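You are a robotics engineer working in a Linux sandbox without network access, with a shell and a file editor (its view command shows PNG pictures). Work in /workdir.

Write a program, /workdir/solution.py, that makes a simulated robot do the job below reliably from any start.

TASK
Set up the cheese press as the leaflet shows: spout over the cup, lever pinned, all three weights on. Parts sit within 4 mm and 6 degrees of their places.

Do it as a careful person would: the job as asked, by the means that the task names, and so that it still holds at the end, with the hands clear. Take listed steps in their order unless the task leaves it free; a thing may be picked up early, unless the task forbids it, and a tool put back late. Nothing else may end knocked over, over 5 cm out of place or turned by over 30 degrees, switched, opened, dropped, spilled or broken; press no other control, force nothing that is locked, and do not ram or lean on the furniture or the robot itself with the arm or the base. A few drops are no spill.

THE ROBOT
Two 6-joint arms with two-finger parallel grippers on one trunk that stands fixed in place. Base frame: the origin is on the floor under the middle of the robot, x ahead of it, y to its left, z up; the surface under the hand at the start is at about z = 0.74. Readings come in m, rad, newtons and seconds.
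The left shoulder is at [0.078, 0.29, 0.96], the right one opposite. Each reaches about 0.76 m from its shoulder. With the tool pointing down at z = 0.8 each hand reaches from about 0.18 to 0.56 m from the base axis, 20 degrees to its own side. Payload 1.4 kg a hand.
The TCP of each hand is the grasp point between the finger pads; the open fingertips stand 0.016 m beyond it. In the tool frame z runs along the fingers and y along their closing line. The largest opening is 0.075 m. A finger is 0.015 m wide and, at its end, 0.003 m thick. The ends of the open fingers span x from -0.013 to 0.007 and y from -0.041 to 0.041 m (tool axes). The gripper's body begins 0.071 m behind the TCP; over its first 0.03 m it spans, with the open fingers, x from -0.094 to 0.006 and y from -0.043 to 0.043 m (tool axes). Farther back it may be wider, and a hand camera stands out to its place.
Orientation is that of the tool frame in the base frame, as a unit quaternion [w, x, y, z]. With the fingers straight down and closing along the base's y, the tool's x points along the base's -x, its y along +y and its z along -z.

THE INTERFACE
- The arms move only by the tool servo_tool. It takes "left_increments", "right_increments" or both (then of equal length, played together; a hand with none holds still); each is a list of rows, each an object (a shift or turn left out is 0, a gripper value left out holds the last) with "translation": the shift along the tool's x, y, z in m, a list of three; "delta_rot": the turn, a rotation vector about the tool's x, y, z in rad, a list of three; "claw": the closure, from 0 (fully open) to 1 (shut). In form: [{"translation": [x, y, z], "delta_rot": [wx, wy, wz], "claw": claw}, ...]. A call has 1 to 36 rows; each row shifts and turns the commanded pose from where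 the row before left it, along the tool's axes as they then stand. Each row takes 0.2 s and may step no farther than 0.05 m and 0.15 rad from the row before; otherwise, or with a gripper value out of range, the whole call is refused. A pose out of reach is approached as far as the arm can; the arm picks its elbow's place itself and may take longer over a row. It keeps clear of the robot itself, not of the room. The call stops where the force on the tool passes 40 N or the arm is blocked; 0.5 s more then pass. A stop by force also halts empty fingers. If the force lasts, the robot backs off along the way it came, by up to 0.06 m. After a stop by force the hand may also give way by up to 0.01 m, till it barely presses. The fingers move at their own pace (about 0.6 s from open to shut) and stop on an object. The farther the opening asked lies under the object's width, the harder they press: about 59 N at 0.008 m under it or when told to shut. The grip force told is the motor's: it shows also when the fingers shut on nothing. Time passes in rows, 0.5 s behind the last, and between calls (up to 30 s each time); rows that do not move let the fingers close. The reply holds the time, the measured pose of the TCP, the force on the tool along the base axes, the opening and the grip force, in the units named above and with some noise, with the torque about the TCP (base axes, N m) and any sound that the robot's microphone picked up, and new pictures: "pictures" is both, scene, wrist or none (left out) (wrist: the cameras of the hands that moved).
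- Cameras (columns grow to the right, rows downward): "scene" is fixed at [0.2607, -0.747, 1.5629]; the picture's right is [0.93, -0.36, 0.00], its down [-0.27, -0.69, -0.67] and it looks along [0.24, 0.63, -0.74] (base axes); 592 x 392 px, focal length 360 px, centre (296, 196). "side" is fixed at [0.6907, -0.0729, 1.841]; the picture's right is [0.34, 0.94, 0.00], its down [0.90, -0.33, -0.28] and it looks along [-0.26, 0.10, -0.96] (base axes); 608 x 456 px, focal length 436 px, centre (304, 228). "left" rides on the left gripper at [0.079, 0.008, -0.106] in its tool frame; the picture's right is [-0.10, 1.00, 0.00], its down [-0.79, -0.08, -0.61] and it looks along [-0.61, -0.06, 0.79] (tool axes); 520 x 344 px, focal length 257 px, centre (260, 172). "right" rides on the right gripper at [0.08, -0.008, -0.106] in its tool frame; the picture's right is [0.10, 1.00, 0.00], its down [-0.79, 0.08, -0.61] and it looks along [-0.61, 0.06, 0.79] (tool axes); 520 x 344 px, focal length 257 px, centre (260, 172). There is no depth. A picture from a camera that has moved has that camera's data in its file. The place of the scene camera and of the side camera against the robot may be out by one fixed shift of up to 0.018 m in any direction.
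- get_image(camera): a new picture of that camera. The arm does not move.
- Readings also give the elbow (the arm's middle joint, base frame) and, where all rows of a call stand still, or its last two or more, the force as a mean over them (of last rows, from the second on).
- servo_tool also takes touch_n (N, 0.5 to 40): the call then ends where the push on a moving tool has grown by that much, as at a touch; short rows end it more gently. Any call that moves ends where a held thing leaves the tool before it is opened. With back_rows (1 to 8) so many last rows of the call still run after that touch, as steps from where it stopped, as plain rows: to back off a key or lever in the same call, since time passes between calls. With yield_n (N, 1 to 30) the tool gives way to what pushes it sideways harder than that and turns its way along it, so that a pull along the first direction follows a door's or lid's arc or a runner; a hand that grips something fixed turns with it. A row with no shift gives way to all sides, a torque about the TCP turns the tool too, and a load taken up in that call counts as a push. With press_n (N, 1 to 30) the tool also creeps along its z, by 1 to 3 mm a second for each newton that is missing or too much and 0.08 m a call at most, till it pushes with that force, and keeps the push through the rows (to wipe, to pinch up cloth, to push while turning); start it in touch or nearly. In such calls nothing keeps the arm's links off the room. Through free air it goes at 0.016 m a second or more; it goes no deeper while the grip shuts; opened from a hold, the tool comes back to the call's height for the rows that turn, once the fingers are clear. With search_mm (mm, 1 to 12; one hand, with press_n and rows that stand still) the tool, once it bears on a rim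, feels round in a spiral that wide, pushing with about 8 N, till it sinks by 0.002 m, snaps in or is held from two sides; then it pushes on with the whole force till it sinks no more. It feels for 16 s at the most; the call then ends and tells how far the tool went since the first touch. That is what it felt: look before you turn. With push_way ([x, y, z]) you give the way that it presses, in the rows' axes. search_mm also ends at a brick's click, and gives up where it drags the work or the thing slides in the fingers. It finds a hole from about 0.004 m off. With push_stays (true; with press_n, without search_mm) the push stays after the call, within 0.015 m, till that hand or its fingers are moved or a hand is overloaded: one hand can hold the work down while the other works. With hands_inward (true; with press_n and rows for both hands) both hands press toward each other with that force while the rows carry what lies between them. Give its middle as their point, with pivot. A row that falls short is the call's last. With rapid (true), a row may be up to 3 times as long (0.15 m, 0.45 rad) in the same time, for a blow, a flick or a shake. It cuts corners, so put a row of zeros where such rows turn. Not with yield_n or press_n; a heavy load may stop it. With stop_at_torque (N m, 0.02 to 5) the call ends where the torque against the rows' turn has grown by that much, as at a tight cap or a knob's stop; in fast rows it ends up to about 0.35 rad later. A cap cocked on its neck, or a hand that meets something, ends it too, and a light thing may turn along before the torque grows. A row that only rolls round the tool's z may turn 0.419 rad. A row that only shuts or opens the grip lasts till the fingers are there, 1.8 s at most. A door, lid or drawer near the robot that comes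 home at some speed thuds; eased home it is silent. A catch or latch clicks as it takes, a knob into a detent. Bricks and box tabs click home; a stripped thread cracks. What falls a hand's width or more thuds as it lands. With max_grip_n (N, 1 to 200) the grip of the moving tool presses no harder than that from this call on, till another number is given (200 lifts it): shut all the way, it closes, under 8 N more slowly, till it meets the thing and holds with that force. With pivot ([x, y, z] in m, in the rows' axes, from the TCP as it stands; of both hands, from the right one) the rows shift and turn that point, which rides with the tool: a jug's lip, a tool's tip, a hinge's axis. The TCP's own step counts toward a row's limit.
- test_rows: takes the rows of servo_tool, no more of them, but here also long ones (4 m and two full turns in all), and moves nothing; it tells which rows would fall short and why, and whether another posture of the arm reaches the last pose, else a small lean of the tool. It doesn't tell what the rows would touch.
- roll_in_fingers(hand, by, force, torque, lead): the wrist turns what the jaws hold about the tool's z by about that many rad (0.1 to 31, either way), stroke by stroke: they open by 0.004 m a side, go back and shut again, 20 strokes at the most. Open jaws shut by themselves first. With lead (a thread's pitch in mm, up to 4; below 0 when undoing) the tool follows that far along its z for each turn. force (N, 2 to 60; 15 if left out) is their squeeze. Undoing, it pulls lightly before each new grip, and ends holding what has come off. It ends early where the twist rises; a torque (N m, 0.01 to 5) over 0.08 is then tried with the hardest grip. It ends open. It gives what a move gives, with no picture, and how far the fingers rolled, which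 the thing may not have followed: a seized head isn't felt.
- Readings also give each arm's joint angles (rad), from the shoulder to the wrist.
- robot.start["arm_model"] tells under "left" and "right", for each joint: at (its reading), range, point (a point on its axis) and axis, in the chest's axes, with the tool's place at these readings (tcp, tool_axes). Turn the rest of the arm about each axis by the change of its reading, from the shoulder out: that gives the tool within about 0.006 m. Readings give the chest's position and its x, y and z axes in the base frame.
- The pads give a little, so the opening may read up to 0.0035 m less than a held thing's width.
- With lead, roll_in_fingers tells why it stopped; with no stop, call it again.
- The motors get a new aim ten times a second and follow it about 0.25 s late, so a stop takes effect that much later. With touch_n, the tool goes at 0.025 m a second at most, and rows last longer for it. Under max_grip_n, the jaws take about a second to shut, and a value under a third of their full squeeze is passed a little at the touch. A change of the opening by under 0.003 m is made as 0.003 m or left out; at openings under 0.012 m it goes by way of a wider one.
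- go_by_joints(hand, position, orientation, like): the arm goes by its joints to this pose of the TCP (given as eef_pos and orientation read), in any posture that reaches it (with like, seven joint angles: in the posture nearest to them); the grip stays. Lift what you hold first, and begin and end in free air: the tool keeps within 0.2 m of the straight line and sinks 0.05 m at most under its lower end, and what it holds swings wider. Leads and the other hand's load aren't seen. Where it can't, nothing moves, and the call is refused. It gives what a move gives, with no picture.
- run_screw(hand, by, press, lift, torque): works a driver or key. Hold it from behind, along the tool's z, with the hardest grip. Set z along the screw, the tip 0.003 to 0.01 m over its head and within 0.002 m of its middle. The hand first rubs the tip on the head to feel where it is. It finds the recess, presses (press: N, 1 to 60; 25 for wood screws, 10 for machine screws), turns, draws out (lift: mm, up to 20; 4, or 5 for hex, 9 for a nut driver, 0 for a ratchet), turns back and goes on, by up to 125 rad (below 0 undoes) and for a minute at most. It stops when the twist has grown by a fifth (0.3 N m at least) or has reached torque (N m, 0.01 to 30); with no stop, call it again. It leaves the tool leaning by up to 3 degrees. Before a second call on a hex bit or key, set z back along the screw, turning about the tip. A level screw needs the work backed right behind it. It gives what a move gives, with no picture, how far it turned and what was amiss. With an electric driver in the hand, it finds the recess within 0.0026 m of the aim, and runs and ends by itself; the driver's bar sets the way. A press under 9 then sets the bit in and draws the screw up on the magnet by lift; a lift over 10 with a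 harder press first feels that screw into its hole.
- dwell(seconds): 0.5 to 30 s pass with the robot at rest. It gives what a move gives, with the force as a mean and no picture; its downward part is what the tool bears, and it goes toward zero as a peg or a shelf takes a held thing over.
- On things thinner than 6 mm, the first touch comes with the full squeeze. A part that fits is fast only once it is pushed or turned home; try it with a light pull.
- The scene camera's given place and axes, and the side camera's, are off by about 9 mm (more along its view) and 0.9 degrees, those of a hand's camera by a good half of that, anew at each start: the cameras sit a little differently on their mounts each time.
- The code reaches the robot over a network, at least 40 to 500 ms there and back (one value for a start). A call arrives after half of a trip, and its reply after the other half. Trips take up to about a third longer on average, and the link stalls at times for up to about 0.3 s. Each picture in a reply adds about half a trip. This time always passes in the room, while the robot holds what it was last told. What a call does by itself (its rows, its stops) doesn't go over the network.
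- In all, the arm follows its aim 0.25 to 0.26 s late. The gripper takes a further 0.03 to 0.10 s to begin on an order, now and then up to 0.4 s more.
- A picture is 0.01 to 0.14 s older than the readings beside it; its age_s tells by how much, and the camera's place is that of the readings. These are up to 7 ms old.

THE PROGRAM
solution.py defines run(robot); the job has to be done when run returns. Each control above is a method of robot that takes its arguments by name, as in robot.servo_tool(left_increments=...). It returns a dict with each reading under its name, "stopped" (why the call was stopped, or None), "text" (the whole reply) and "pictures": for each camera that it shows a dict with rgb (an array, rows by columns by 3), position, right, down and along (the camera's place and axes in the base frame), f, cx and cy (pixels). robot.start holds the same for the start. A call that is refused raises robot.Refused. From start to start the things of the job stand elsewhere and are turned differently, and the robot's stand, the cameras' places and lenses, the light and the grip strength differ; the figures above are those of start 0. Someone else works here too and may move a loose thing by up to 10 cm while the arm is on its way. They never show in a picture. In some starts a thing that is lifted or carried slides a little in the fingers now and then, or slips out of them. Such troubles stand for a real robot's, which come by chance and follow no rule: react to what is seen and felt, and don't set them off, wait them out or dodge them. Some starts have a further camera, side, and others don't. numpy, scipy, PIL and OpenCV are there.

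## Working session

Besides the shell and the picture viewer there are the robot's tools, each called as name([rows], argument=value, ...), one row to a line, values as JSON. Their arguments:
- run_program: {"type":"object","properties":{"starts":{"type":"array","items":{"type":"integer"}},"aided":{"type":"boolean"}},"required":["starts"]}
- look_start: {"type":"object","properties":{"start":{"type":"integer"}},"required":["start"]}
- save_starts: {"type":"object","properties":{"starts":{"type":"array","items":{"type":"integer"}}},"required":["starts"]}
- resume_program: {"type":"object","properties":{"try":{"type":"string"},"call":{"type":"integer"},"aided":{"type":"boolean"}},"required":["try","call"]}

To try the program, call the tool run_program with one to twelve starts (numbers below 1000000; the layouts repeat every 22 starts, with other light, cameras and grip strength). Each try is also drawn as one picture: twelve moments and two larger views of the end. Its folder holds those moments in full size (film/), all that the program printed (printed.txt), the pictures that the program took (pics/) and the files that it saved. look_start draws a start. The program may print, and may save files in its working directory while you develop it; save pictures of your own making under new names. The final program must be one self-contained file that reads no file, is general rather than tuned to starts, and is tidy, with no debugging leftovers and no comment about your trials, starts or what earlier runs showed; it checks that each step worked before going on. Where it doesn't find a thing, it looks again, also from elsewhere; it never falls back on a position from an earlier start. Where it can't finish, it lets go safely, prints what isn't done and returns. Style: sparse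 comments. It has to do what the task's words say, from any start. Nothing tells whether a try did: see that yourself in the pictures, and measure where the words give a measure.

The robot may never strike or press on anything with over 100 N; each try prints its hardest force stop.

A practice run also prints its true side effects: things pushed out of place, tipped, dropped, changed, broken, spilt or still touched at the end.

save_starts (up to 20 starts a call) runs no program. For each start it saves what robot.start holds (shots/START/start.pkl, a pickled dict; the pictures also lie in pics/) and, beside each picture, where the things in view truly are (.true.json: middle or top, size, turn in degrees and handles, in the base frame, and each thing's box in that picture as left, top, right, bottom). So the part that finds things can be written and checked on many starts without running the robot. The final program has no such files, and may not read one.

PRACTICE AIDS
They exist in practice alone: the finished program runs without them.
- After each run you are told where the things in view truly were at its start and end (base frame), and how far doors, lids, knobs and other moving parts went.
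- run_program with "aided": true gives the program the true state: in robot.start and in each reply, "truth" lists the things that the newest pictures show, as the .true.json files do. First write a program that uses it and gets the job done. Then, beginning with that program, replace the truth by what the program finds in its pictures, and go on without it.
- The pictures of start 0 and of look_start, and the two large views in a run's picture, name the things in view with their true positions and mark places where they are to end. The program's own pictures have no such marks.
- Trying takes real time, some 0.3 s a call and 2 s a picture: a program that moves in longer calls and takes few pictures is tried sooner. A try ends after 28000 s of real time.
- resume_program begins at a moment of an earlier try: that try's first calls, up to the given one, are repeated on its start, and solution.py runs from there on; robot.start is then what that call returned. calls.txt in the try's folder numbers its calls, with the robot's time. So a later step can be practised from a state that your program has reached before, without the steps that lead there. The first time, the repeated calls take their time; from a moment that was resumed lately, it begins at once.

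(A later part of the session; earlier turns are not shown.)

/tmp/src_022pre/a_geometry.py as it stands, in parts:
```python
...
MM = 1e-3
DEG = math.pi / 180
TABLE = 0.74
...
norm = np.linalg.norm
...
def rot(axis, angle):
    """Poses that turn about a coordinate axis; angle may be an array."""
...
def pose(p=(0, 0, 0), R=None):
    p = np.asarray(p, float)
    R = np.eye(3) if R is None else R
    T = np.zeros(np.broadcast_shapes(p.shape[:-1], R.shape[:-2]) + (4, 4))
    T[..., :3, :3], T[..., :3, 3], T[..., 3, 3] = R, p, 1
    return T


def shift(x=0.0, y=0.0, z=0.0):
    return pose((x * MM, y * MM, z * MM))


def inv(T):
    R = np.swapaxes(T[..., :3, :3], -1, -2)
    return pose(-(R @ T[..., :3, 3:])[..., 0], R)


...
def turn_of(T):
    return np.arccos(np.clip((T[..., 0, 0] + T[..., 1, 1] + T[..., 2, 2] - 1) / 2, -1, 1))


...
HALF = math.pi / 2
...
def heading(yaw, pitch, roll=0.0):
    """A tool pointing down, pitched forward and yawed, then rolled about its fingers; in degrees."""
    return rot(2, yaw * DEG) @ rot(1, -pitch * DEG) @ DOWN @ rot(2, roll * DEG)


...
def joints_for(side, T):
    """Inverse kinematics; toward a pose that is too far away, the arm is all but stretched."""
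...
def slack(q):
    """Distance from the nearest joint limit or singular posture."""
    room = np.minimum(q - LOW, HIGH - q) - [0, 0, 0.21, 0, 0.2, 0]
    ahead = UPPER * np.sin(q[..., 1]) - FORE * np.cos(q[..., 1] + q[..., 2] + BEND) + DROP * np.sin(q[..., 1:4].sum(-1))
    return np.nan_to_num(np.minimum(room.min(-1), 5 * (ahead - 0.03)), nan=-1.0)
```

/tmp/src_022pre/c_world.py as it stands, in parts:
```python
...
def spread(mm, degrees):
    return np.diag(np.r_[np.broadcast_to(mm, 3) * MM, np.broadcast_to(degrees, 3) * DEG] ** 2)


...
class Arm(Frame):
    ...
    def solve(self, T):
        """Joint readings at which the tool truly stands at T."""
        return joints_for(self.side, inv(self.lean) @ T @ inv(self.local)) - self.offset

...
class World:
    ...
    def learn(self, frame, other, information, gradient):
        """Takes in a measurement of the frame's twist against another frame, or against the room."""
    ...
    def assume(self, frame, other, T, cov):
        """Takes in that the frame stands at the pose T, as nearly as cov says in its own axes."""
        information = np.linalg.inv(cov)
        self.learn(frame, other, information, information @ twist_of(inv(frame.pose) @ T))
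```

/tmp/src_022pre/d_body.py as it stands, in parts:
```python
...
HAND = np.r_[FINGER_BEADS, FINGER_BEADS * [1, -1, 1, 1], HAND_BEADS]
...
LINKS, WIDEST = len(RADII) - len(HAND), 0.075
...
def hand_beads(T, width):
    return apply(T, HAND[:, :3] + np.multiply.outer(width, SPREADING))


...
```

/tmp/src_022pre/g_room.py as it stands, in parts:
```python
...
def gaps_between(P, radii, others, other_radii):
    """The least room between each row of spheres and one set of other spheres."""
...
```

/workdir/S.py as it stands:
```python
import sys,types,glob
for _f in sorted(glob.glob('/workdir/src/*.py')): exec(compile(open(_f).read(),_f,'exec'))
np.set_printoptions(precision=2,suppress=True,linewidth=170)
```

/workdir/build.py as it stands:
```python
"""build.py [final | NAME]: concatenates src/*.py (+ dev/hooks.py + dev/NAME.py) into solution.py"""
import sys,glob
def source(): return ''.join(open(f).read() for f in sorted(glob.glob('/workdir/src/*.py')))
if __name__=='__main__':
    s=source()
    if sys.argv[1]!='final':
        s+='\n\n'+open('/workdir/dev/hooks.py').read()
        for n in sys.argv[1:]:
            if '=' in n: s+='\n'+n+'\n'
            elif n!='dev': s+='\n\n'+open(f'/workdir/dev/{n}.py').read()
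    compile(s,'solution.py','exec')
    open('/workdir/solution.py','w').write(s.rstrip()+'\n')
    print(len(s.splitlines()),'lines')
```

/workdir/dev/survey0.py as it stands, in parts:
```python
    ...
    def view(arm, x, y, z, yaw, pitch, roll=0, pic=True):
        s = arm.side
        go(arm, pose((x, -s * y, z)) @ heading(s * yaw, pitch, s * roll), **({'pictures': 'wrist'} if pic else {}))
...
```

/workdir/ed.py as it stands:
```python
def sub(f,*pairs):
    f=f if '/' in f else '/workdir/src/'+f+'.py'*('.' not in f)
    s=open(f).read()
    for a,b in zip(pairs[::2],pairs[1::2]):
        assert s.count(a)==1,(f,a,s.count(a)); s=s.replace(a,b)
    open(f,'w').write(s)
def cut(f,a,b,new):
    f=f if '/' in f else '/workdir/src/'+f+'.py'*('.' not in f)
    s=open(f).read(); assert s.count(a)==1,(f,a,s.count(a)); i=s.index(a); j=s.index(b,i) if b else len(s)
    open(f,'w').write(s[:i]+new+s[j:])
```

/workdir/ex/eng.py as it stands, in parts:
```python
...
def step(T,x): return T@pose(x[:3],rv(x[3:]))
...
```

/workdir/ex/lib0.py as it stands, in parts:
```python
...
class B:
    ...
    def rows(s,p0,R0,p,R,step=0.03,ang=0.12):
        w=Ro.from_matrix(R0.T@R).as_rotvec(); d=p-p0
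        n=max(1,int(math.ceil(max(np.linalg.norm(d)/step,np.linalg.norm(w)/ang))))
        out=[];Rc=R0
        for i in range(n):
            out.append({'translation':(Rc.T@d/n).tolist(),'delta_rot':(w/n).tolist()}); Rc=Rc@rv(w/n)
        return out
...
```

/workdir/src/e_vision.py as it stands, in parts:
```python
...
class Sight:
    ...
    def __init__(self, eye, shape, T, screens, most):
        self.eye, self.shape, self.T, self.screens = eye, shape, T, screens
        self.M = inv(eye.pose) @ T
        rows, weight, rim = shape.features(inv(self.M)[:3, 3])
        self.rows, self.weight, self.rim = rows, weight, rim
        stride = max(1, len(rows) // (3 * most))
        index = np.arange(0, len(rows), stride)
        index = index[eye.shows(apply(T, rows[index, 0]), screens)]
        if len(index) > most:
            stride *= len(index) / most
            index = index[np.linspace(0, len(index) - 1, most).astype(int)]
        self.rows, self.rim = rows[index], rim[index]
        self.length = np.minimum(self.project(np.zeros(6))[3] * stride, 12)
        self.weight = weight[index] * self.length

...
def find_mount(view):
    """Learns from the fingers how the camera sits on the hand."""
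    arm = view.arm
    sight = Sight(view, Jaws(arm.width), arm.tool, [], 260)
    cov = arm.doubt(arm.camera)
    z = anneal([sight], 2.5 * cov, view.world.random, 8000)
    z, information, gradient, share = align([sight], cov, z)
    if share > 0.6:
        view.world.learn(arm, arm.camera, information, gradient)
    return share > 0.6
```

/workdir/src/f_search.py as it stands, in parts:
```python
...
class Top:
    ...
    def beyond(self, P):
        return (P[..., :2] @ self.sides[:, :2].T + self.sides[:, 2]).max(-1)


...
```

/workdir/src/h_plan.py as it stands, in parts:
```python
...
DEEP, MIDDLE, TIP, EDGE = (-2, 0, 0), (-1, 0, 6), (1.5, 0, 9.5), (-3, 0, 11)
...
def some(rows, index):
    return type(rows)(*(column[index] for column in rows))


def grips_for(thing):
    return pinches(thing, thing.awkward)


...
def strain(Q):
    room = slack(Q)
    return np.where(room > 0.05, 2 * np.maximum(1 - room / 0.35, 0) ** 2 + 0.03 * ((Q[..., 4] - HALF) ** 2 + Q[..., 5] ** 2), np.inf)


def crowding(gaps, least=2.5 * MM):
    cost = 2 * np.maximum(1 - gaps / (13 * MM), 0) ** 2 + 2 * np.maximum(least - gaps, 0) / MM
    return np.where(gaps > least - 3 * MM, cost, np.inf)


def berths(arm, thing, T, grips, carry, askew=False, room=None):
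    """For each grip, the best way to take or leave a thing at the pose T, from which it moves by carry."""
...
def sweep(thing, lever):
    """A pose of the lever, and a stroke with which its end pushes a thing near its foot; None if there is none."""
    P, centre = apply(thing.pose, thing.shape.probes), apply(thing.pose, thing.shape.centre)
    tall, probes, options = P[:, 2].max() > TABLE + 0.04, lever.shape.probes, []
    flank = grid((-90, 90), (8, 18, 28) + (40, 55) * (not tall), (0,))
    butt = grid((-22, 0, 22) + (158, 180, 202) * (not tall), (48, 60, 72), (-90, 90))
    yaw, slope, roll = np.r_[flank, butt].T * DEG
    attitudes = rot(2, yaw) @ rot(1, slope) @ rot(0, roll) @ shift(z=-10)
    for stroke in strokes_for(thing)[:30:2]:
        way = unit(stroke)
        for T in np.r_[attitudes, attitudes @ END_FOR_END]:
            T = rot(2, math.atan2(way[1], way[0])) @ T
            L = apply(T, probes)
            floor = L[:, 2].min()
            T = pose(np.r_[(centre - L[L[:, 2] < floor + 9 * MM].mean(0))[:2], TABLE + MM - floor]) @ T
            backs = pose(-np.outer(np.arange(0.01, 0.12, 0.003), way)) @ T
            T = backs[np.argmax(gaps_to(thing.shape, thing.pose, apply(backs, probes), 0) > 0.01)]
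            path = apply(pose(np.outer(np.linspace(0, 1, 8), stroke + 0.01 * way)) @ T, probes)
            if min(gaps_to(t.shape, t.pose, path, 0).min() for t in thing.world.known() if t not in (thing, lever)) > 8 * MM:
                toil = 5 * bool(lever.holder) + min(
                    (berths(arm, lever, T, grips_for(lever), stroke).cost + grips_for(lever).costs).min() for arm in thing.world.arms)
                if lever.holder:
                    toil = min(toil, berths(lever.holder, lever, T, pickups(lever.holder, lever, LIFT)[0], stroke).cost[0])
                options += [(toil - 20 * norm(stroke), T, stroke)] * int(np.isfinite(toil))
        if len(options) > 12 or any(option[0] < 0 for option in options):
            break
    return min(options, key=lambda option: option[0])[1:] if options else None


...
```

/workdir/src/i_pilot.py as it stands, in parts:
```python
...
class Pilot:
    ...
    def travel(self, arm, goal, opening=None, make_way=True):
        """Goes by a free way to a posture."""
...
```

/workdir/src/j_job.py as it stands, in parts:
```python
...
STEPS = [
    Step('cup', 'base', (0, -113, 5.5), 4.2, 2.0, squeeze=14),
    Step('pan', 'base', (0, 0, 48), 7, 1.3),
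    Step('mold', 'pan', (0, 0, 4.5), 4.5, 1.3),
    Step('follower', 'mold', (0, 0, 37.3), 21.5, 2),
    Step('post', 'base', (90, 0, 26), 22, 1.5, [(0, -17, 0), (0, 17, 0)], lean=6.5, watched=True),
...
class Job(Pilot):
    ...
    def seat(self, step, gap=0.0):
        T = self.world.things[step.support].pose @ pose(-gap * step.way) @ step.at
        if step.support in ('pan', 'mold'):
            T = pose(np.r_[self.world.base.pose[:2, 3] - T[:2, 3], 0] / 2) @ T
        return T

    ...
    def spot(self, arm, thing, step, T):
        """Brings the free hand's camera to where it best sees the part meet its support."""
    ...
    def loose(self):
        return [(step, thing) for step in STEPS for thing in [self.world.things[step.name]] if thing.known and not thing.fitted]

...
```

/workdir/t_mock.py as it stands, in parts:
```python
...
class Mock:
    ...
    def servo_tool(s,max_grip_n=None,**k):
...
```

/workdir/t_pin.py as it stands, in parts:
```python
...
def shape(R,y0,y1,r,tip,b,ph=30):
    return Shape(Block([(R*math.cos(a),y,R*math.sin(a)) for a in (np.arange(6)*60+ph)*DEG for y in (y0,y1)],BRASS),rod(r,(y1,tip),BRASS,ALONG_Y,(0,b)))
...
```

```bash
cd /workdir && python - <<'E'
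from ed import *
sub('e_vision', """        self.rows, self.weight, self.rim = rows, weight, rim
        stride""", """        stride""")
sub('e_vision', """        view.world.learn(arm, arm.camera, information, gradient)
    return share > 0.6
""", """        view.world.learn(arm, arm.camera, information, gradient)
""")
E
python - <<'E'
import re,sys,ast
sys.path.insert(0,'/workdir')
from build import source
s=source()
t=ast.parse(s)
names=set()
for n in ast.walk(t):
    if isinstance(n,(ast.FunctionDef,ast.ClassDef)): names.add(n.name)
for n in t.body:
    if isinstance(n,ast.Assign):
        for x in ast.walk(n):
            if isinstance(x,ast.Name) and isinstance(x.ctx,ast.Store): names.add(x.id)
for n in ast.walk(t):
    if isinstance(n,ast.Attribute) and isinstance(n.ctx,ast.Store): names.add(n.attr)
print('unused',[n for n in names if len(re.findall(r'\b'+n+r'\b',s))<2])
loads={n.attr for n in ast.walk(t) if isinstance(n,ast.Attribute) and isinstance(n.ctx,ast.Load)}
print('attrs never read',{n.attr for n in ast.walk(t) if isinstance(n,ast.Attribute) and isinstance(n.ctx,ast.Store)}-loads)
L=s.splitlines()
import collections
print(collections.Counter((len(l)-1)//10*10 for l in L if len(l)>110))
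for f in ast.walk(t):
    if isinstance(f,ast.FunctionDef):
        st={x.id for x in ast.walk(f) if isinstance(x,ast.Name) and isinstance(x.ctx,ast.Store)}|{a.arg for a in f.args.args}
        ld={x.id for x in ast.walk(f) if isinstance(x,ast.Name) and isinstance(x.ctx,ast.Load)}
        u=st-ld-{'_','self'}
        if u: print(f.name,u)
E
cat src/g_room.py; sed -n 130,250p src/b_shapes.py
```

```text
unused []
attrs never read set()
Counter({110: 74, 120: 35, 130: 12})
outline {'eye'}
features {'eye'}


# -------------------------------------------------- keeping clear of things

FAR, WALL, CRUISE = 0.035, 0.65, TABLE + 0.215
PACE = np.array([1.3, 1.2, 1.0, 0.7, 0.7, 0.5])


def gaps_to(shape, T, P, radii, far=FAR):
    """The least room between a shape at the pose T and each row of spheres."""
    off = P - apply(T, shape.middle)
    gaps = np.sqrt(np.einsum('...i,...i', off, off)) - shape.radius - radii
    near = gaps < far
    if near.any():
        Q, radii = apply(inv(T), P[near]), np.broadcast_to(radii, near.shape)[near]
        boxed = np.maximum.reduce(list((np.abs(Q - shape.middle) + shape.low - shape.middle).T))
        closer = boxed - radii < far
        boxed[closer] = shape.distance(Q[closer])
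        gaps[near] = boxed - radii
    return gaps.min(-1)


def gaps_between(P, radii, others, other_radii):
    """The least room between each row of spheres and one set of other spheres."""
    gaps = np.full(P.shape[:-1], FAR)
    radii = np.broadcast_to(radii, gaps.shape)
    low, high = others.min(0) - 0.16, others.max(0) + 0.16
    near = np.flatnonzero(((P > low) & (P < high)).all(-1))
    for part in np.array_split(near, 1 + len(near) // 10000):
        apart = cdist(P.reshape(-1, 3)[part], others) - other_radii
        gaps.flat[part] = apart.min(1) - radii.flat[part]
    return gaps.min(-1)


class Room:
    """What one arm has to keep clear of; beside is a posture in which to imagine the other arm."""

    def __init__(self, arm, without=(), beside=None):
        world, other, self.arm = arm.world, arm.world.other(arm), arm
        skipped = [*without, arm.held, None if beside is None else other.held]
        things = [t for t in world.things.values() if (t.known or t is world.base) and t not in skipped]
        self.shapes = [(t.shape, t.pose) for t in things] + [(SHELF, EYE)]
        self.beads = body_beads(other.links if beside is None else other.frames(beside), other.width)

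    def gaps(self, P, radii):
        above = (P[..., 2] - radii).min(-1) - TABLE
        gaps = [np.minimum(3 * above + MM, above + 8 * MM), WALL - (np.abs(P[..., 1]) + radii).max(-1)]
        gaps += [gaps_to(shape, T, P, radii) for shape, T in self.shapes]
        return np.minimum.reduce(gaps + [gaps_between(P, radii, self.beads, np.maximum(GIRTH, RADII + 6 * MM))])

    def allowed(self, Q, width):
        """The room that the robot's own guard leaves; it goes by the readings."""
        shelf = gaps_to(SHELF, EYE, hand_beads(chain(self.arm.side, Q)[6], width), HAND[:, 3]) - 9 * MM
        return np.minimum.reduce([shelf] + [0.1 * norm((Q - q) * PACE, axis=1) - 4 * MM for q in self.arm.barred])

    def clearance(self, Q, width=None, loaded=False, least=0.0):
        """The least room at each posture; none where the posture has no more than the least slack."""
        gaps, valid = np.full(Q.shape[:-1], -1.0), slack(Q) > least
        width = np.broadcast_to(self.arm.width if width is None else width, valid.shape).ravel()
        held, index = self.arm.held, np.flatnonzero(valid)
        for part in np.array_split(index, 1 + len(index) // 600) if len(index) else ():
            frames = self.arm.frames(Q.reshape(-1, 6)[part])
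            P = body_beads(frames, width[part])
            room = [self.gaps(P, RADII), self.allowed(Q.reshape(-1, 6)[part], width[part]),
                    gaps_between(P[:, :LINKS], GIRTH[:LINKS], self.beads, GIRTH)]
            if loaded and held:
                T = frames[6] @ held.local
                room += [self.gaps(apply(T, held.shape.probes), MM),
                         gaps_to(held.shape, EYE, apply(inv(T), P[:, :LINKS]), RADII[:LINKS])]
            gaps.flat[part] = np.minimum.reduce(room)
        return gaps


def lowest(arm, Q):
    """The height of the lowest point of the hand and of what it holds."""
    T = arm.frames(Q)[6]
    z = (hand_beads(T, arm.width)[..., 2] - HAND[:, 3]).min(-1)
    return np.minimum(z, apply(T @ arm.held.local, arm.held.shape.probes)[..., 2].min(-1)) if arm.held else z


class Router:
    """Finds a free way for an arm to a posture."""

    def __init__(self, arm, goal, width, margin):
        self.arm, self.width, self.margin, self.room = arm, width, margin, Room(arm)
        self.ends = np.array([arm.q, goal])
        self.least = min(0, slack(self.ends).min() - 0.01)
        self.given = self.room.clearance(self.ends, width, True, self.least)

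    def spare(self, Q, margin):
        """How much more room there is than is needed; near the ends, as much as they have will do."""
        away = norm((Q[:, None] - self.ends) * PACE, axis=2)
        needed = np.minimum((self.given - 1.5 * MM + 0.06 * away).min(1), margin)
        return self.room.clearance(Q, self.width, True, self.least) - needed

    def tightest(self, a, b, margin):
        Q = np.linspace(a, b, 3 + int(norm((b - a) * PACE) / 0.03))
        spare = self.spare(Q, margin)
        return spare.min(), Q[spare.argmin()]

    def clear(self, a, b, margin=None):
        return self.tightest(a, b, margin or self.margin)[0] > 0

    def stairs(self, q):
        arm, stairs = self.arm, [q]
        tool = arm.frames(q)[6]
        while lowest(arm, stairs[-1]) < CRUISE and len(stairs) < 9:
            tool = shift(z=40) @ tool
            higher = arm.solve(tool)
            if slack(higher) < 0.08:
                higher = stairs[-1] - [0, 0.08, 0, 0, 0, 0]
                tool = arm.frames(higher)[6]
            if not self.clear(stairs[-1], higher):
                break
            stairs.append(higher)
        return stairs

    def connect(self, up, down, nodes, toll, margin):
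        """The cheapest way from one flight of stairs to the other; toll is what a step costs at each height."""
        nodes, last = nodes[slack(nodes) > 0.1], len(up) + len(down) - 1
        nodes = np.r_[up, down[::-1], nodes[self.spare(nodes, margin) > 3 * MM][:400]]
        tolls, length = toll(lowest(self.arm, nodes)), cdist(nodes * PACE, nodes * PACE) + 1e-9
        cost, sure = (0.05 + length + length ** 2) * (tolls + tolls[:, None]), np.zeros(length.shape, bool)
        for k in range(last):
            sure[k + 1, k] = sure[k, k + 1] = k + 1 != len(up)
        for _ in range(60):
            before, way = dijkstra(cost, indices=0, return_predecessors=True)[1], [last]
            while way[-1] > 0:
                way.append(before[way[-1]])
            if way[-1] < 0:
                return None
            for a, b in zip(way, way[1:]):
                spare, q = (1, None) if sure[a, b] else self.tightest(nodes[a], nodes[b], margin)
                sure[a, b] = sure[b, a] = spare > 0
                if spare <= 0:
                    off = (((nodes - q) * PACE) ** 2).sum(1)
                    along = (off[:, None] - off + length ** 2) / (2 * length)
                    t = np.clip(along, 0, length)
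                    cost[~sure & (off[:, None] - 2 * t * along + t * t < (0.02 + min(-2.5 * spare, 0.12)) ** 2)] = np.inf
            if sure[way[:-1], way[1:]].all():
                return self.straightened(list(nodes[way[::-1]]), toll, margin)

    def straightened(self, way, toll, margin):
        def price(*stops):
            Q = np.concatenate([np.linspace(a, b, 8) for a, b in zip(stops, stops[1:])])
            return norm(np.diff(Q, axis=0) * PACE, axis=1) @ toll(lowest(self.arm, Q[1:]))

        for k in range(len(way) - 2, 0, -1):
            a, via, b = way[k - 1:k + 2]
            if price(a, b) < 1.1 * price(a, via, b) and self.clear(a, b, margin):
                del way[k]
        return way[1:]

    def route(self):
        """Postures to pass, or None. The hand goes over everything, but keeps a load low where all is known."""
        arm, world, (start, goal), way, n = self.arm, self.arm.world, self.ends, None, 800
        A, B = arm.frames(self.ends)[6]
        if norm(A[:3, 3] - B[:3, 3]) < 0.08 and turn_of(inv(A) @ B) < 0.7 and self.clear(start, goal):
            return [goal]
        up, down, random = self.stairs(start), self.stairs(goal), world.random
        if arm.held and len(world.known()) == len(NAMES):
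            T = arm.frames(start + random.uniform(-0.1, 1.1, (n, 1)).clip(0, 1) * (goal - start))[6]
            T[:, :2, 3] += random.normal(0, 0.09, (n, 2))
            T[:, 2, 3] += TABLE + 0.035 + 0.24 * random.random(n) ** 1.7 - lowest(arm, arm.solve(T))
            nodes = arm.solve(T[world.top.beyond(T[:, :3, 3]) < -0.05])
            way = self.connect(up, down, nodes, lambda z: 1 + ((z - TABLE) / 0.07) ** 2, 0.024)
        if not way and self.clear(up[-1], down[-1]):
            way = up[1:] + down[::-1]
        if not way:
            nodes = up[-1] + random.uniform(-0.4, 1.4, (n, 1)).clip(0, 1) * (down[-1] - up[-1])
            nodes += random.normal(0, 0.55, (n, 6)) * random.random((n, 1)) ** 0.7
            way = self.connect(up, down, nodes, lambda z: 0.5 + np.clip((CRUISE - z) / 0.06, 0, 3), self.margin)
        return way


def route(arm, goal, width):
    return Router(arm, goal, width, 0.016).route() or Router(arm, goal, width, 0.008).route()
    (z0, z1), (b0, b1) = extent(z), bevel
    sides = [(radius, z0 + b0), (radius, z1 - b1)]
    return Round([(radius - b0, z0)] * bool(b0) + sides + [(radius - b1, z1)] * bool(b1), tint, at)


def scatter(P, n):
    """Picks points so that each is as far as can be from those before it."""
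    order, gaps = [0], norm(P - P[0], axis=1)
    for _ in range(n - 1):
        order.append(gaps.argmax())
        gaps = np.minimum(gaps, norm(P - P[order[-1]], axis=1))
    return P[order]


class Shape:
    """A union of solids, with its edges and with points in and around it."""

    def __init__(self, *solids):
        self.solids = solids
        corners = np.concatenate([s.corners for s in solids])
        self.low, self.high = corners.min(0), corners.max(0)
        self.middle, self.radius = (self.low + self.high) / 2, norm(self.high - self.low) / 2
        self.upright = pose(-self.low[2] * UP)
        self.find_edges()
        P = np.random.default_rng(0).uniform(self.low - 8 * MM, self.high + 8 * MM, (30000, 3))
        d = self.distance(P)
        self.centre = P[d < 0].mean(0)
        self.skin = scatter(P[(d < -0.3 * MM) & (d > -3 * MM)][:1500], 300)
        self.tints = np.array([s.tint for s in solids])[np.argmin([s.distance(self.skin) for s in solids], 0)]
        self.halo = scatter(P[(d > 4.5 * MM) & (d < 8 * MM)][:1500], 150)
        P = np.r_[self.edges[self.convex, 0], self.skin]
        self.probes = P[np.unique(np.round(P / max(5 * MM, self.radius / 14)), axis=0, return_index=True)[1]]

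    def distance(self, P):
        return np.minimum.reduce([s.distance(P) for s in self.solids])

    def find_edges(self):
        E = np.concatenate([s.rows for s in self.solids])
        E = E[np.sort(np.unique(np.round(E[:, 0] / 2e-4 + 0.123), axis=0, return_index=True)[1])]
        signs = grid((-1, 1), (-1, 1))
        around = E[:, :1] + 5e-5 * signs @ np.linalg.pinv(E[:, 2:]).transpose(0, 2, 1)
        inside = (self.distance(around.reshape(-1, 3)) < 0).reshape(-1, 4)
        convex, concave = inside.sum(1) == 1, inside.sum(1) == 3
        E[:, 2:] *= np.where(convex[:, None], -signs[inside.argmax(1)], signs[inside.argmin(1)])[:, :, None]
        self.edges, self.convex = E[convex | concave], convex[convex | concave]
        self.sharp = (self.edges[:, 2] * self.edges[:, 3]).sum(1) < 0.5

    def hides(self, P, eye, grow=-0.2 * MM):
        """Whether the shape stands between each point and the eye."""
        length = norm(eye - P, axis=1)
        D = (eye - P) / length[:, None]
        hidden = np.zeros(len(P), bool)
        for solid in self.solids:
            enter, leave = solid.span(P, D, grow)
            enter, leave = np.maximum(enter, 1.0 * MM), np.minimum(leave, length)
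            hit = leave > enter
            for cut in solid.cuts if hit.any() else ():
                a, b = cut.span(P, D, 0.2 * MM)
                hit &= (a > enter) | (b < leave)
            hidden |= hit
        return hidden

    def features(self, eye):
        """Edge samples that face the eye: rows, how much each counts, and which are on the outline."""
        facing = (self.edges[:, 2:] * unit(eye - self.edges[:, :1])).sum(2)
        rim = self.convex & (facing[:, 0] * facing[:, 1] < 0)
        use = rim | self.sharp & (facing.min(1) > 0.12)
        weight = np.where(rim, 1.0, np.where(self.convex, 0.6, 0.25))
        rows = np.concatenate([self.edges[use]] + [r for s in self.solids for r in s.outline(eye)])
        more = len(rows) - use.sum()
        return rows, np.r_[weight[use], np.ones(more)], np.r_[rim[use], np.ones(more, bool)]


def fork(x, floor, top, tint, hole=None):
    prongs = [box((x - 11, x + 11), y, (floor, top), tint, bevel=2) for y in ((-17, -7.5), (7.5, 17))]
    return [p.minus(rod(4.4, y, at=shift(x, 0, hole) @ ALONG_Y)) if hole else p
            for p, y in zip(prongs, ((-17, -7.5), (7.5, 17)))]


def studs(offset, radius, z, tint):
    return [rod(radius, z, tint, shift(x, y), (0, 1.5)) for x, y in grid((-offset, offset), (-offset, offset))]


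def make_shapes():
    hexagon = [(10.6 * math.sin(a), y, 10.6 * math.cos(a)) for a in np.arange(6) * 60 * DEG for y in (-33, -9)]
    return {
        'base': Shape(
            box(135, 80, (18, 47.6), PALE).minus(box((78.25, 101.75), 17.7, (24, 47.6))),
            box((-107, -73), 23, (47.6, 139.7), PALE), box((-101, -79), 17, (139.7, 166), PALE),
            *fork(-90, 166, 208, PALE, hole=187), *studs(46.2, 4, (47.6, 54.6), BRASS),
            box((-129.5, -94.5), 85, (0, 18), RED), box((94.5, 129.5), 85, (0, 18), RED),
            box(36, (-148, -70), (0, 5.5), RED),
            rod(31.5, (5.5, 9.7), BRASS, shift(0, -113)).minus(rod(27.3, (5.5, 9.7), at=shift(0, -113)))),
        'cup': Shape(Round([(25, 0), (27, 33.7)], BLUE).minus(Round([(23.3, 5), (25, 33.7)]))),
        'pan': Shape(
            rod(60.3, (0, 19.1), STEEL).minus(rod(58, (2.9, 19.1))),
            box(10, (-100.3, -59), (2, 11), STEEL).minus(box(8.5, (-100.3, -59), (3.5, 11))),
            *studs(34.2, 3, (2.9, 9), STEEL)),
        'mold': Shape(rod(44.3, (0, 58.8), WHITE).minus(rod(41.3, (37.3, 58.8)))),
        'follower': Shape(rod(38.1, (0, 11.8), RED), rod(15.9, (11.8, 33.2), RED)),
        'post': Shape(box(11, 17, (0, 23), PALE), box(17, 23, (23, 114.5), PALE),
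                      box(11, 17, (114.5, 146.4), PALE), *fork(0, 146.4, 182, PALE)),
        'bar': Shape(box(118, 26, (0, 18), PALE).minus(
            box(10.7, 10.7, (0, 18)), box((-101.8, -78.2), 17.9, (0, 18)), box((78.2, 101.8), 17.9, (0, 18)))),
        'plunger': Shape(box(10, 10, (0, 44), RED), box(11, 17, (44, 53.7), RED), *fork(0, 53.7, 80, RED)),
        'lever': Shape(box(163, 7, (0, 20), RED).minus(
            rod(4.4, 7, at=shift(-146, 0, 10) @ ALONG_Y), rod(4.5, (0, 20), at=shift(145)))),
        'pin': Shape(Block(hexagon, BRASS), rod(3.9, (-9, 33), BRASS, ALONG_Y, (0, 1.5))),
        'spindle': Shape(rod(3.8, (0, 19), BRASS), rod(20, (19, 22), BRASS), rod(4.3, (22, 80), BRASS, bevel=(0, 1.5))),
        'weight': Shape(rod(26, (0, 15), BLACK, bevel=(1, 1)).minus(rod(6, (0, 15)))),
        'rack': Shape(box(96, 33, (0, 25), DARK).minus(
            box((-80, -55), 18, (2, 25)), box((-17, 6), 11.5, (2, 25)), rod(4.5, (2, 25), at=shift(62)))),
        'leaflet': Shape(Block([(x, y + t, z) for x in (-210, 210) for y, z in ((0, 0), (151, 264)) for t in (0, 4)], WHITE)),
    }


SHAPES = make_shapes()
SPOUT = Shape(SHAPES['pan'].solids[1])
SHAPES['pin'].upright = shift(z=9)
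SHAPES['leaflet'].halo = np.random.default_rng(0).uniform((-0.22, -0.03, 0.001), (0.22, -0.004, 0.002), (300, 3))
```

```bash
cd /workdir && awk 'length>126{print FILENAME":"FNR": "$0}' src/*.py
```

```text
src/h_plan.py:12:     'pan': [((*(59.15 * way[:2]), 12.5), way, 3.5, [(-4, 0, 8), TIP], 0) for way in rot(2, np.arange(24) * 15 * DEG)[:, :3, 0]]
src/h_plan.py:56:             rows.append((at @ rot(1, angle) @ rot(2, flip) @ inv(shift(*spot)), width * MM, cost + 0.15 * rank + 2 * (spot is EDGE)))
src/h_plan.py:60:     grips = some(grips._replace(costs=grips.costs + np.maximum(-shut / MM - 0.5, 0) * 0.3), (shut > -2.5 * MM) & (parted > MM))
src/h_plan.py:67:     return np.where(room > 0.05, 2 * np.maximum(1 - room / 0.35, 0) ** 2 + 0.03 * ((Q[..., 4] - HALF) ** 2 + Q[..., 5] ** 2), np.inf)
src/h_plan.py:128:     index = np.flatnonzero((gaps > 0.02) & (world.top.beyond(P).max(1) < -0.02) & ((behind < -0.1) | (np.abs(across - 0.05) > 0.26)))
src/h_plan.py:137:             above = (hand_beads(above_rest @ rest @ turns[:, None] @ grips.poses, grips.widths)[..., 2] - HAND[:, 3]).min(-1) > 0
src/h_plan.py:168:     pairs = np.array([crowding(gaps_between(path[:, :, few], HAND[few, 3], hand_beads(T @ steps[:, 0], width)[:, few].reshape(-1, 3),
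src/h_plan.py:254:                     (berths(arm, lever, T, grips_for(lever), stroke).cost + grips_for(lever).costs).min() for arm in thing.world.arms)
src/i_pilot.py:46:                 reply = self.robot.servo_tool(**{arm.name + '_increments': [rows[arm][i] for i in part] for arm in rows}, **options)
src/i_pilot.py:209:                 self.travel(arm, joints_for(arm.side, pose((x, -arm.side * y, 1.03)) @ heading(arm.side * yaw, pitch)), WIDEST)
src/j_job.py:128:             self.watched |= self.job.spot(self.other, self.thing, self.step, self.job.seat(self.step, self.step.depth) @ self.turn)
src/j_job.py:275:         return sum(1.5 * ((turn_of(inv(T) @ tools) < 0.3) & (norm(T[:3, 3] - tools[:, :3, 3], axis=1) < 0.03)) for T in self.shunned)
src/j_job.py:318:         self.world.assume(thing, arm, arm.tool @ inv(berth.held), A @ spread((8, slack_y, 8), (3 * slack_y, 20, 3 * slack_y)) @ A.T)
src/j_job.py:361:         path = worker.solve(np.array([self.seat(step, gap) for gap in (0, step.depth / 2)]) @ inv(self.seat(step)) @ T @ inv(thing.local))
src/j_job.py:480:         return [(step, thing) for step in STEPS for thing in [self.world.things[step.name]] if thing.known and not thing.fitted]
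src/j_job.py:484:         others = sorted([pair for pair in self.loose() if pair[1] is not thing], key=lambda pair: norm(pair[1].middle - thing.middle))
src/j_job.py:491:         """Brings the held lever to the pose T behind a thing and makes the first part of a stroke, with the other hand watching."""
```

```bash
cd /workdir && python - <<'E'
from ed import *
sub('h_plan',
"""    'pan': [((*(59.15 * way[:2]), 12.5), way, 3.5, [(-4, 0, 8), TIP], 0) for way in rot(2, np.arange(24) * 15 * DEG)[:, :3, 0]]
    + [((0, -80, 6.5), X, 20, [TIP], 3)],""",
"""    'pan': [((*(59.15 * way[:2]), 12.5), way, 3.5, [(-4, 0, 8), TIP], 0)
            for way in rot(2, np.arange(24) * 15 * DEG)[:, :3, 0]] + [((0, -80, 6.5), X, 20, [TIP], 3)],""",
"""            rows.append((at @ rot(1, angle) @ rot(2, flip) @ inv(shift(*spot)), width * MM, cost + 0.15 * rank + 2 * (spot is EDGE)))""",
"""            tool = at @ rot(1, angle) @ rot(2, flip) @ inv(shift(*spot))
            rows.append((tool, width * MM, cost + 0.15 * rank + 2 * (spot is EDGE)))""",
"""    grips = some(grips._replace(costs=grips.costs + np.maximum(-shut / MM - 0.5, 0) * 0.3), (shut > -2.5 * MM) & (parted > MM))""",
"""    grips = grips._replace(costs=grips.costs + np.maximum(-shut / MM - 0.5, 0) * 0.3)
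    grips = some(grips, (shut > -2.5 * MM) & (parted > MM))""",
"""    room = slack(Q)
    return np.where(room > 0.05, 2 * np.maximum(1 - room / 0.35, 0) ** 2 + 0.03 * ((Q[..., 4] - HALF) ** 2 + Q[..., 5] ** 2), np.inf)""",
"""    room, wrist = slack(Q), (Q[..., 4] - HALF) ** 2 + Q[..., 5] ** 2
    return np.where(room > 0.05, 2 * np.maximum(1 - room / 0.35, 0) ** 2 + 0.03 * wrist, np.inf)""",
"""    index = np.flatnonzero((gaps > 0.02) & (world.top.beyond(P).max(1) < -0.02) & ((behind < -0.1) | (np.abs(across - 0.05) > 0.26)))""",
"""    off_the_press = (behind < -0.1) | (np.abs(across - 0.05) > 0.26)
    index = np.flatnonzero((gaps > 0.02) & (world.top.beyond(P).max(1) < -0.02) & off_the_press)""",
"""            above = (hand_beads(above_rest @ rest @ turns[:, None] @ grips.poses, grips.widths)[..., 2] - HAND[:, 3]).min(-1) > 0""",
"""            hand = hand_beads(above_rest @ rest @ turns[:, None] @ grips.poses, grips.widths)
            above = (hand[..., 2] - HAND[:, 3]).min(-1) > 0""",
"""    pairs = np.array([crowding(gaps_between(path[:, :, few], HAND[few, 3], hand_beads(T @ steps[:, 0], width)[:, few].reshape(-1, 3),
                                            np.tile(HAND[few, 3], 3)).min(0) / 1.7 - 6 * MM) + cost + costs
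                      for T, width, cost in zip(gives.poses, given, gives.costs)])""",
"""    hands = [hand_beads(T @ steps[:, 0], width)[:, few].reshape(-1, 3) for T, width in zip(gives.poses, given)]
    gaps = np.array([gaps_between(path[:, :, few], HAND[few, 3], hand, np.tile(HAND[few, 3], 3)).min(0) for hand in hands])
    pairs = crowding(gaps / 1.7 - 6 * MM) + gives.costs[:, None] + costs""",
"""                toil = 5 * bool(lever.holder) + min(
                    (berths(arm, lever, T, grips_for(lever), stroke).cost + grips_for(lever).costs).min() for arm in thing.world.arms)""",
"""                toil = min((berths(arm, lever, T, grips, stroke).cost + grips.costs).min() for arm in thing.world.arms)""",
"""                    toil = min(toil, berths(lever.holder""", """                    toil = min(toil + 5, berths(lever.holder""",
"""    tall, probes, options = P[:, 2].max() > TABLE + 0.04, lever.shape.probes, []""",
"""    tall, probes, grips, options = P[:, 2].max() > TABLE + 0.04, lever.shape.probes, grips_for(lever), []""")
sub('i_pilot',
"""            try:
                reply = self.robot.servo_tool(**{arm.name + '_increments': [rows[arm][i] for i in part] for arm in rows}, **options)""",
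"""            increments = {arm.name + '_increments': [rows[arm][i] for i in part] for arm in rows}
            try:
                reply = self.robot.servo_tool(**increments, **options)""",
"""                self.travel(arm, joints_for(arm.side, pose((x, -arm.side * y, 1.03)) @ heading(arm.side * yaw, pitch)), WIDEST)""",
"""                lookout = pose((x, -arm.side * y, 1.03)) @ heading(arm.side * yaw, pitch)
                self.travel(arm, joints_for(arm.side, lookout), WIDEST)""")
sub('j_job',
"""            self.watched |= self.job.spot(self.other, self.thing, self.step, self.job.seat(self.step, self.step.depth) @ self.turn)""",
"""            mouth = self.job.seat(self.step, self.step.depth) @ self.turn
            self.watched |= self.job.spot(self.other, self.thing, self.step, mouth)""",
"""        return sum(1.5 * ((turn_of(inv(T) @ tools) < 0.3) & (norm(T[:3, 3] - tools[:, :3, 3], axis=1) < 0.03)) for T in self.shunned)""",
"""        return sum(1.5 * ((turn_of(inv(T) @ tools) < 0.3) & (norm(T[:3, 3] - tools[:, :3, 3], axis=1) < 0.03))
                   for T in self.shunned)""",
"""        self.world.assume(thing, arm, arm.tool @ inv(berth.held), A @ spread((8, slack_y, 8), (3 * slack_y, 20, 3 * slack_y)) @ A.T)""",
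"""        cov = A @ spread((8, slack_y, 8), (3 * slack_y, 20, 3 * slack_y)) @ A.T
        self.world.assume(thing, arm, arm.tool @ inv(berth.held), cov)""",
"""        path = worker.solve(np.array([self.seat(step, gap) for gap in (0, step.depth / 2)]) @ inv(self.seat(step)) @ T @ inv(thing.local))""",
"""        seats = np.array([self.seat(step, gap) for gap in (0, step.depth / 2)])
        path = worker.solve(seats @ inv(self.seat(step)) @ T @ inv(thing.local))""",
"""        return [(step, thing) for step in STEPS for thing in [self.world.things[step.name]] if thing.known and not thing.fitted]""",
"""        pairs = [(step, self.world.things[step.name]) for step in STEPS]
        return [(step, thing) for step, thing in pairs if thing.known and not thing.fitted]""",
"""        others = sorted([pair for pair in self.loose() if pair[1] is not thing], key=lambda pair: norm(pair[1].middle - thing.middle))""",
"""        others = [pair for pair in self.loose() if pair[1] is not thing]
        others.sort(key=lambda pair: norm(pair[1].middle - thing.middle))""",
'''"""Brings the held lever to the pose T behind a thing and makes the first part of a stroke, with the other hand watching."""''',
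'''"""Brings the held lever to the pose T behind a thing and begins a stroke, with the other hand watching."""''')
E
export OMP_NUM_THREADS=1 OPENBLAS_NUM_THREADS=1; (timeout 550 python t_mock.py 13 10 11 12 14 > /tmp/m1.txt 2>&1 &) ; timeout 550 python t_mock.py 15 16 17 18 19 4 2>&1 | tail -30; sleep 3; cat /tmp/m1.txt
```

```text
L15 764s cpu 38 left [] | ASIDE spindle
L16 763s cpu 36 left [] | 
L17 666s cpu 40 left [] | 
L18 766s cpu 42 left [] | 
L19 642s cpu 38 left [] | 
L4 663s cpu 36 left [] | 
L13 1038s cpu 51 left [] | ASIDE plunger | ASIDE lever | TROUBLE spindle: it does not go in @run<_r<advance
L10 738s cpu 41 left [] | 
L11 687s cpu 37 left [] | 
L12 694s cpu 36 left [] | 
L14 688s cpu 43 left [] | 
```

```bash
cd /workdir && python build.py dev LIMIT=2200 && cp -r src /tmp/src_022
```

```text
2883 lines
```

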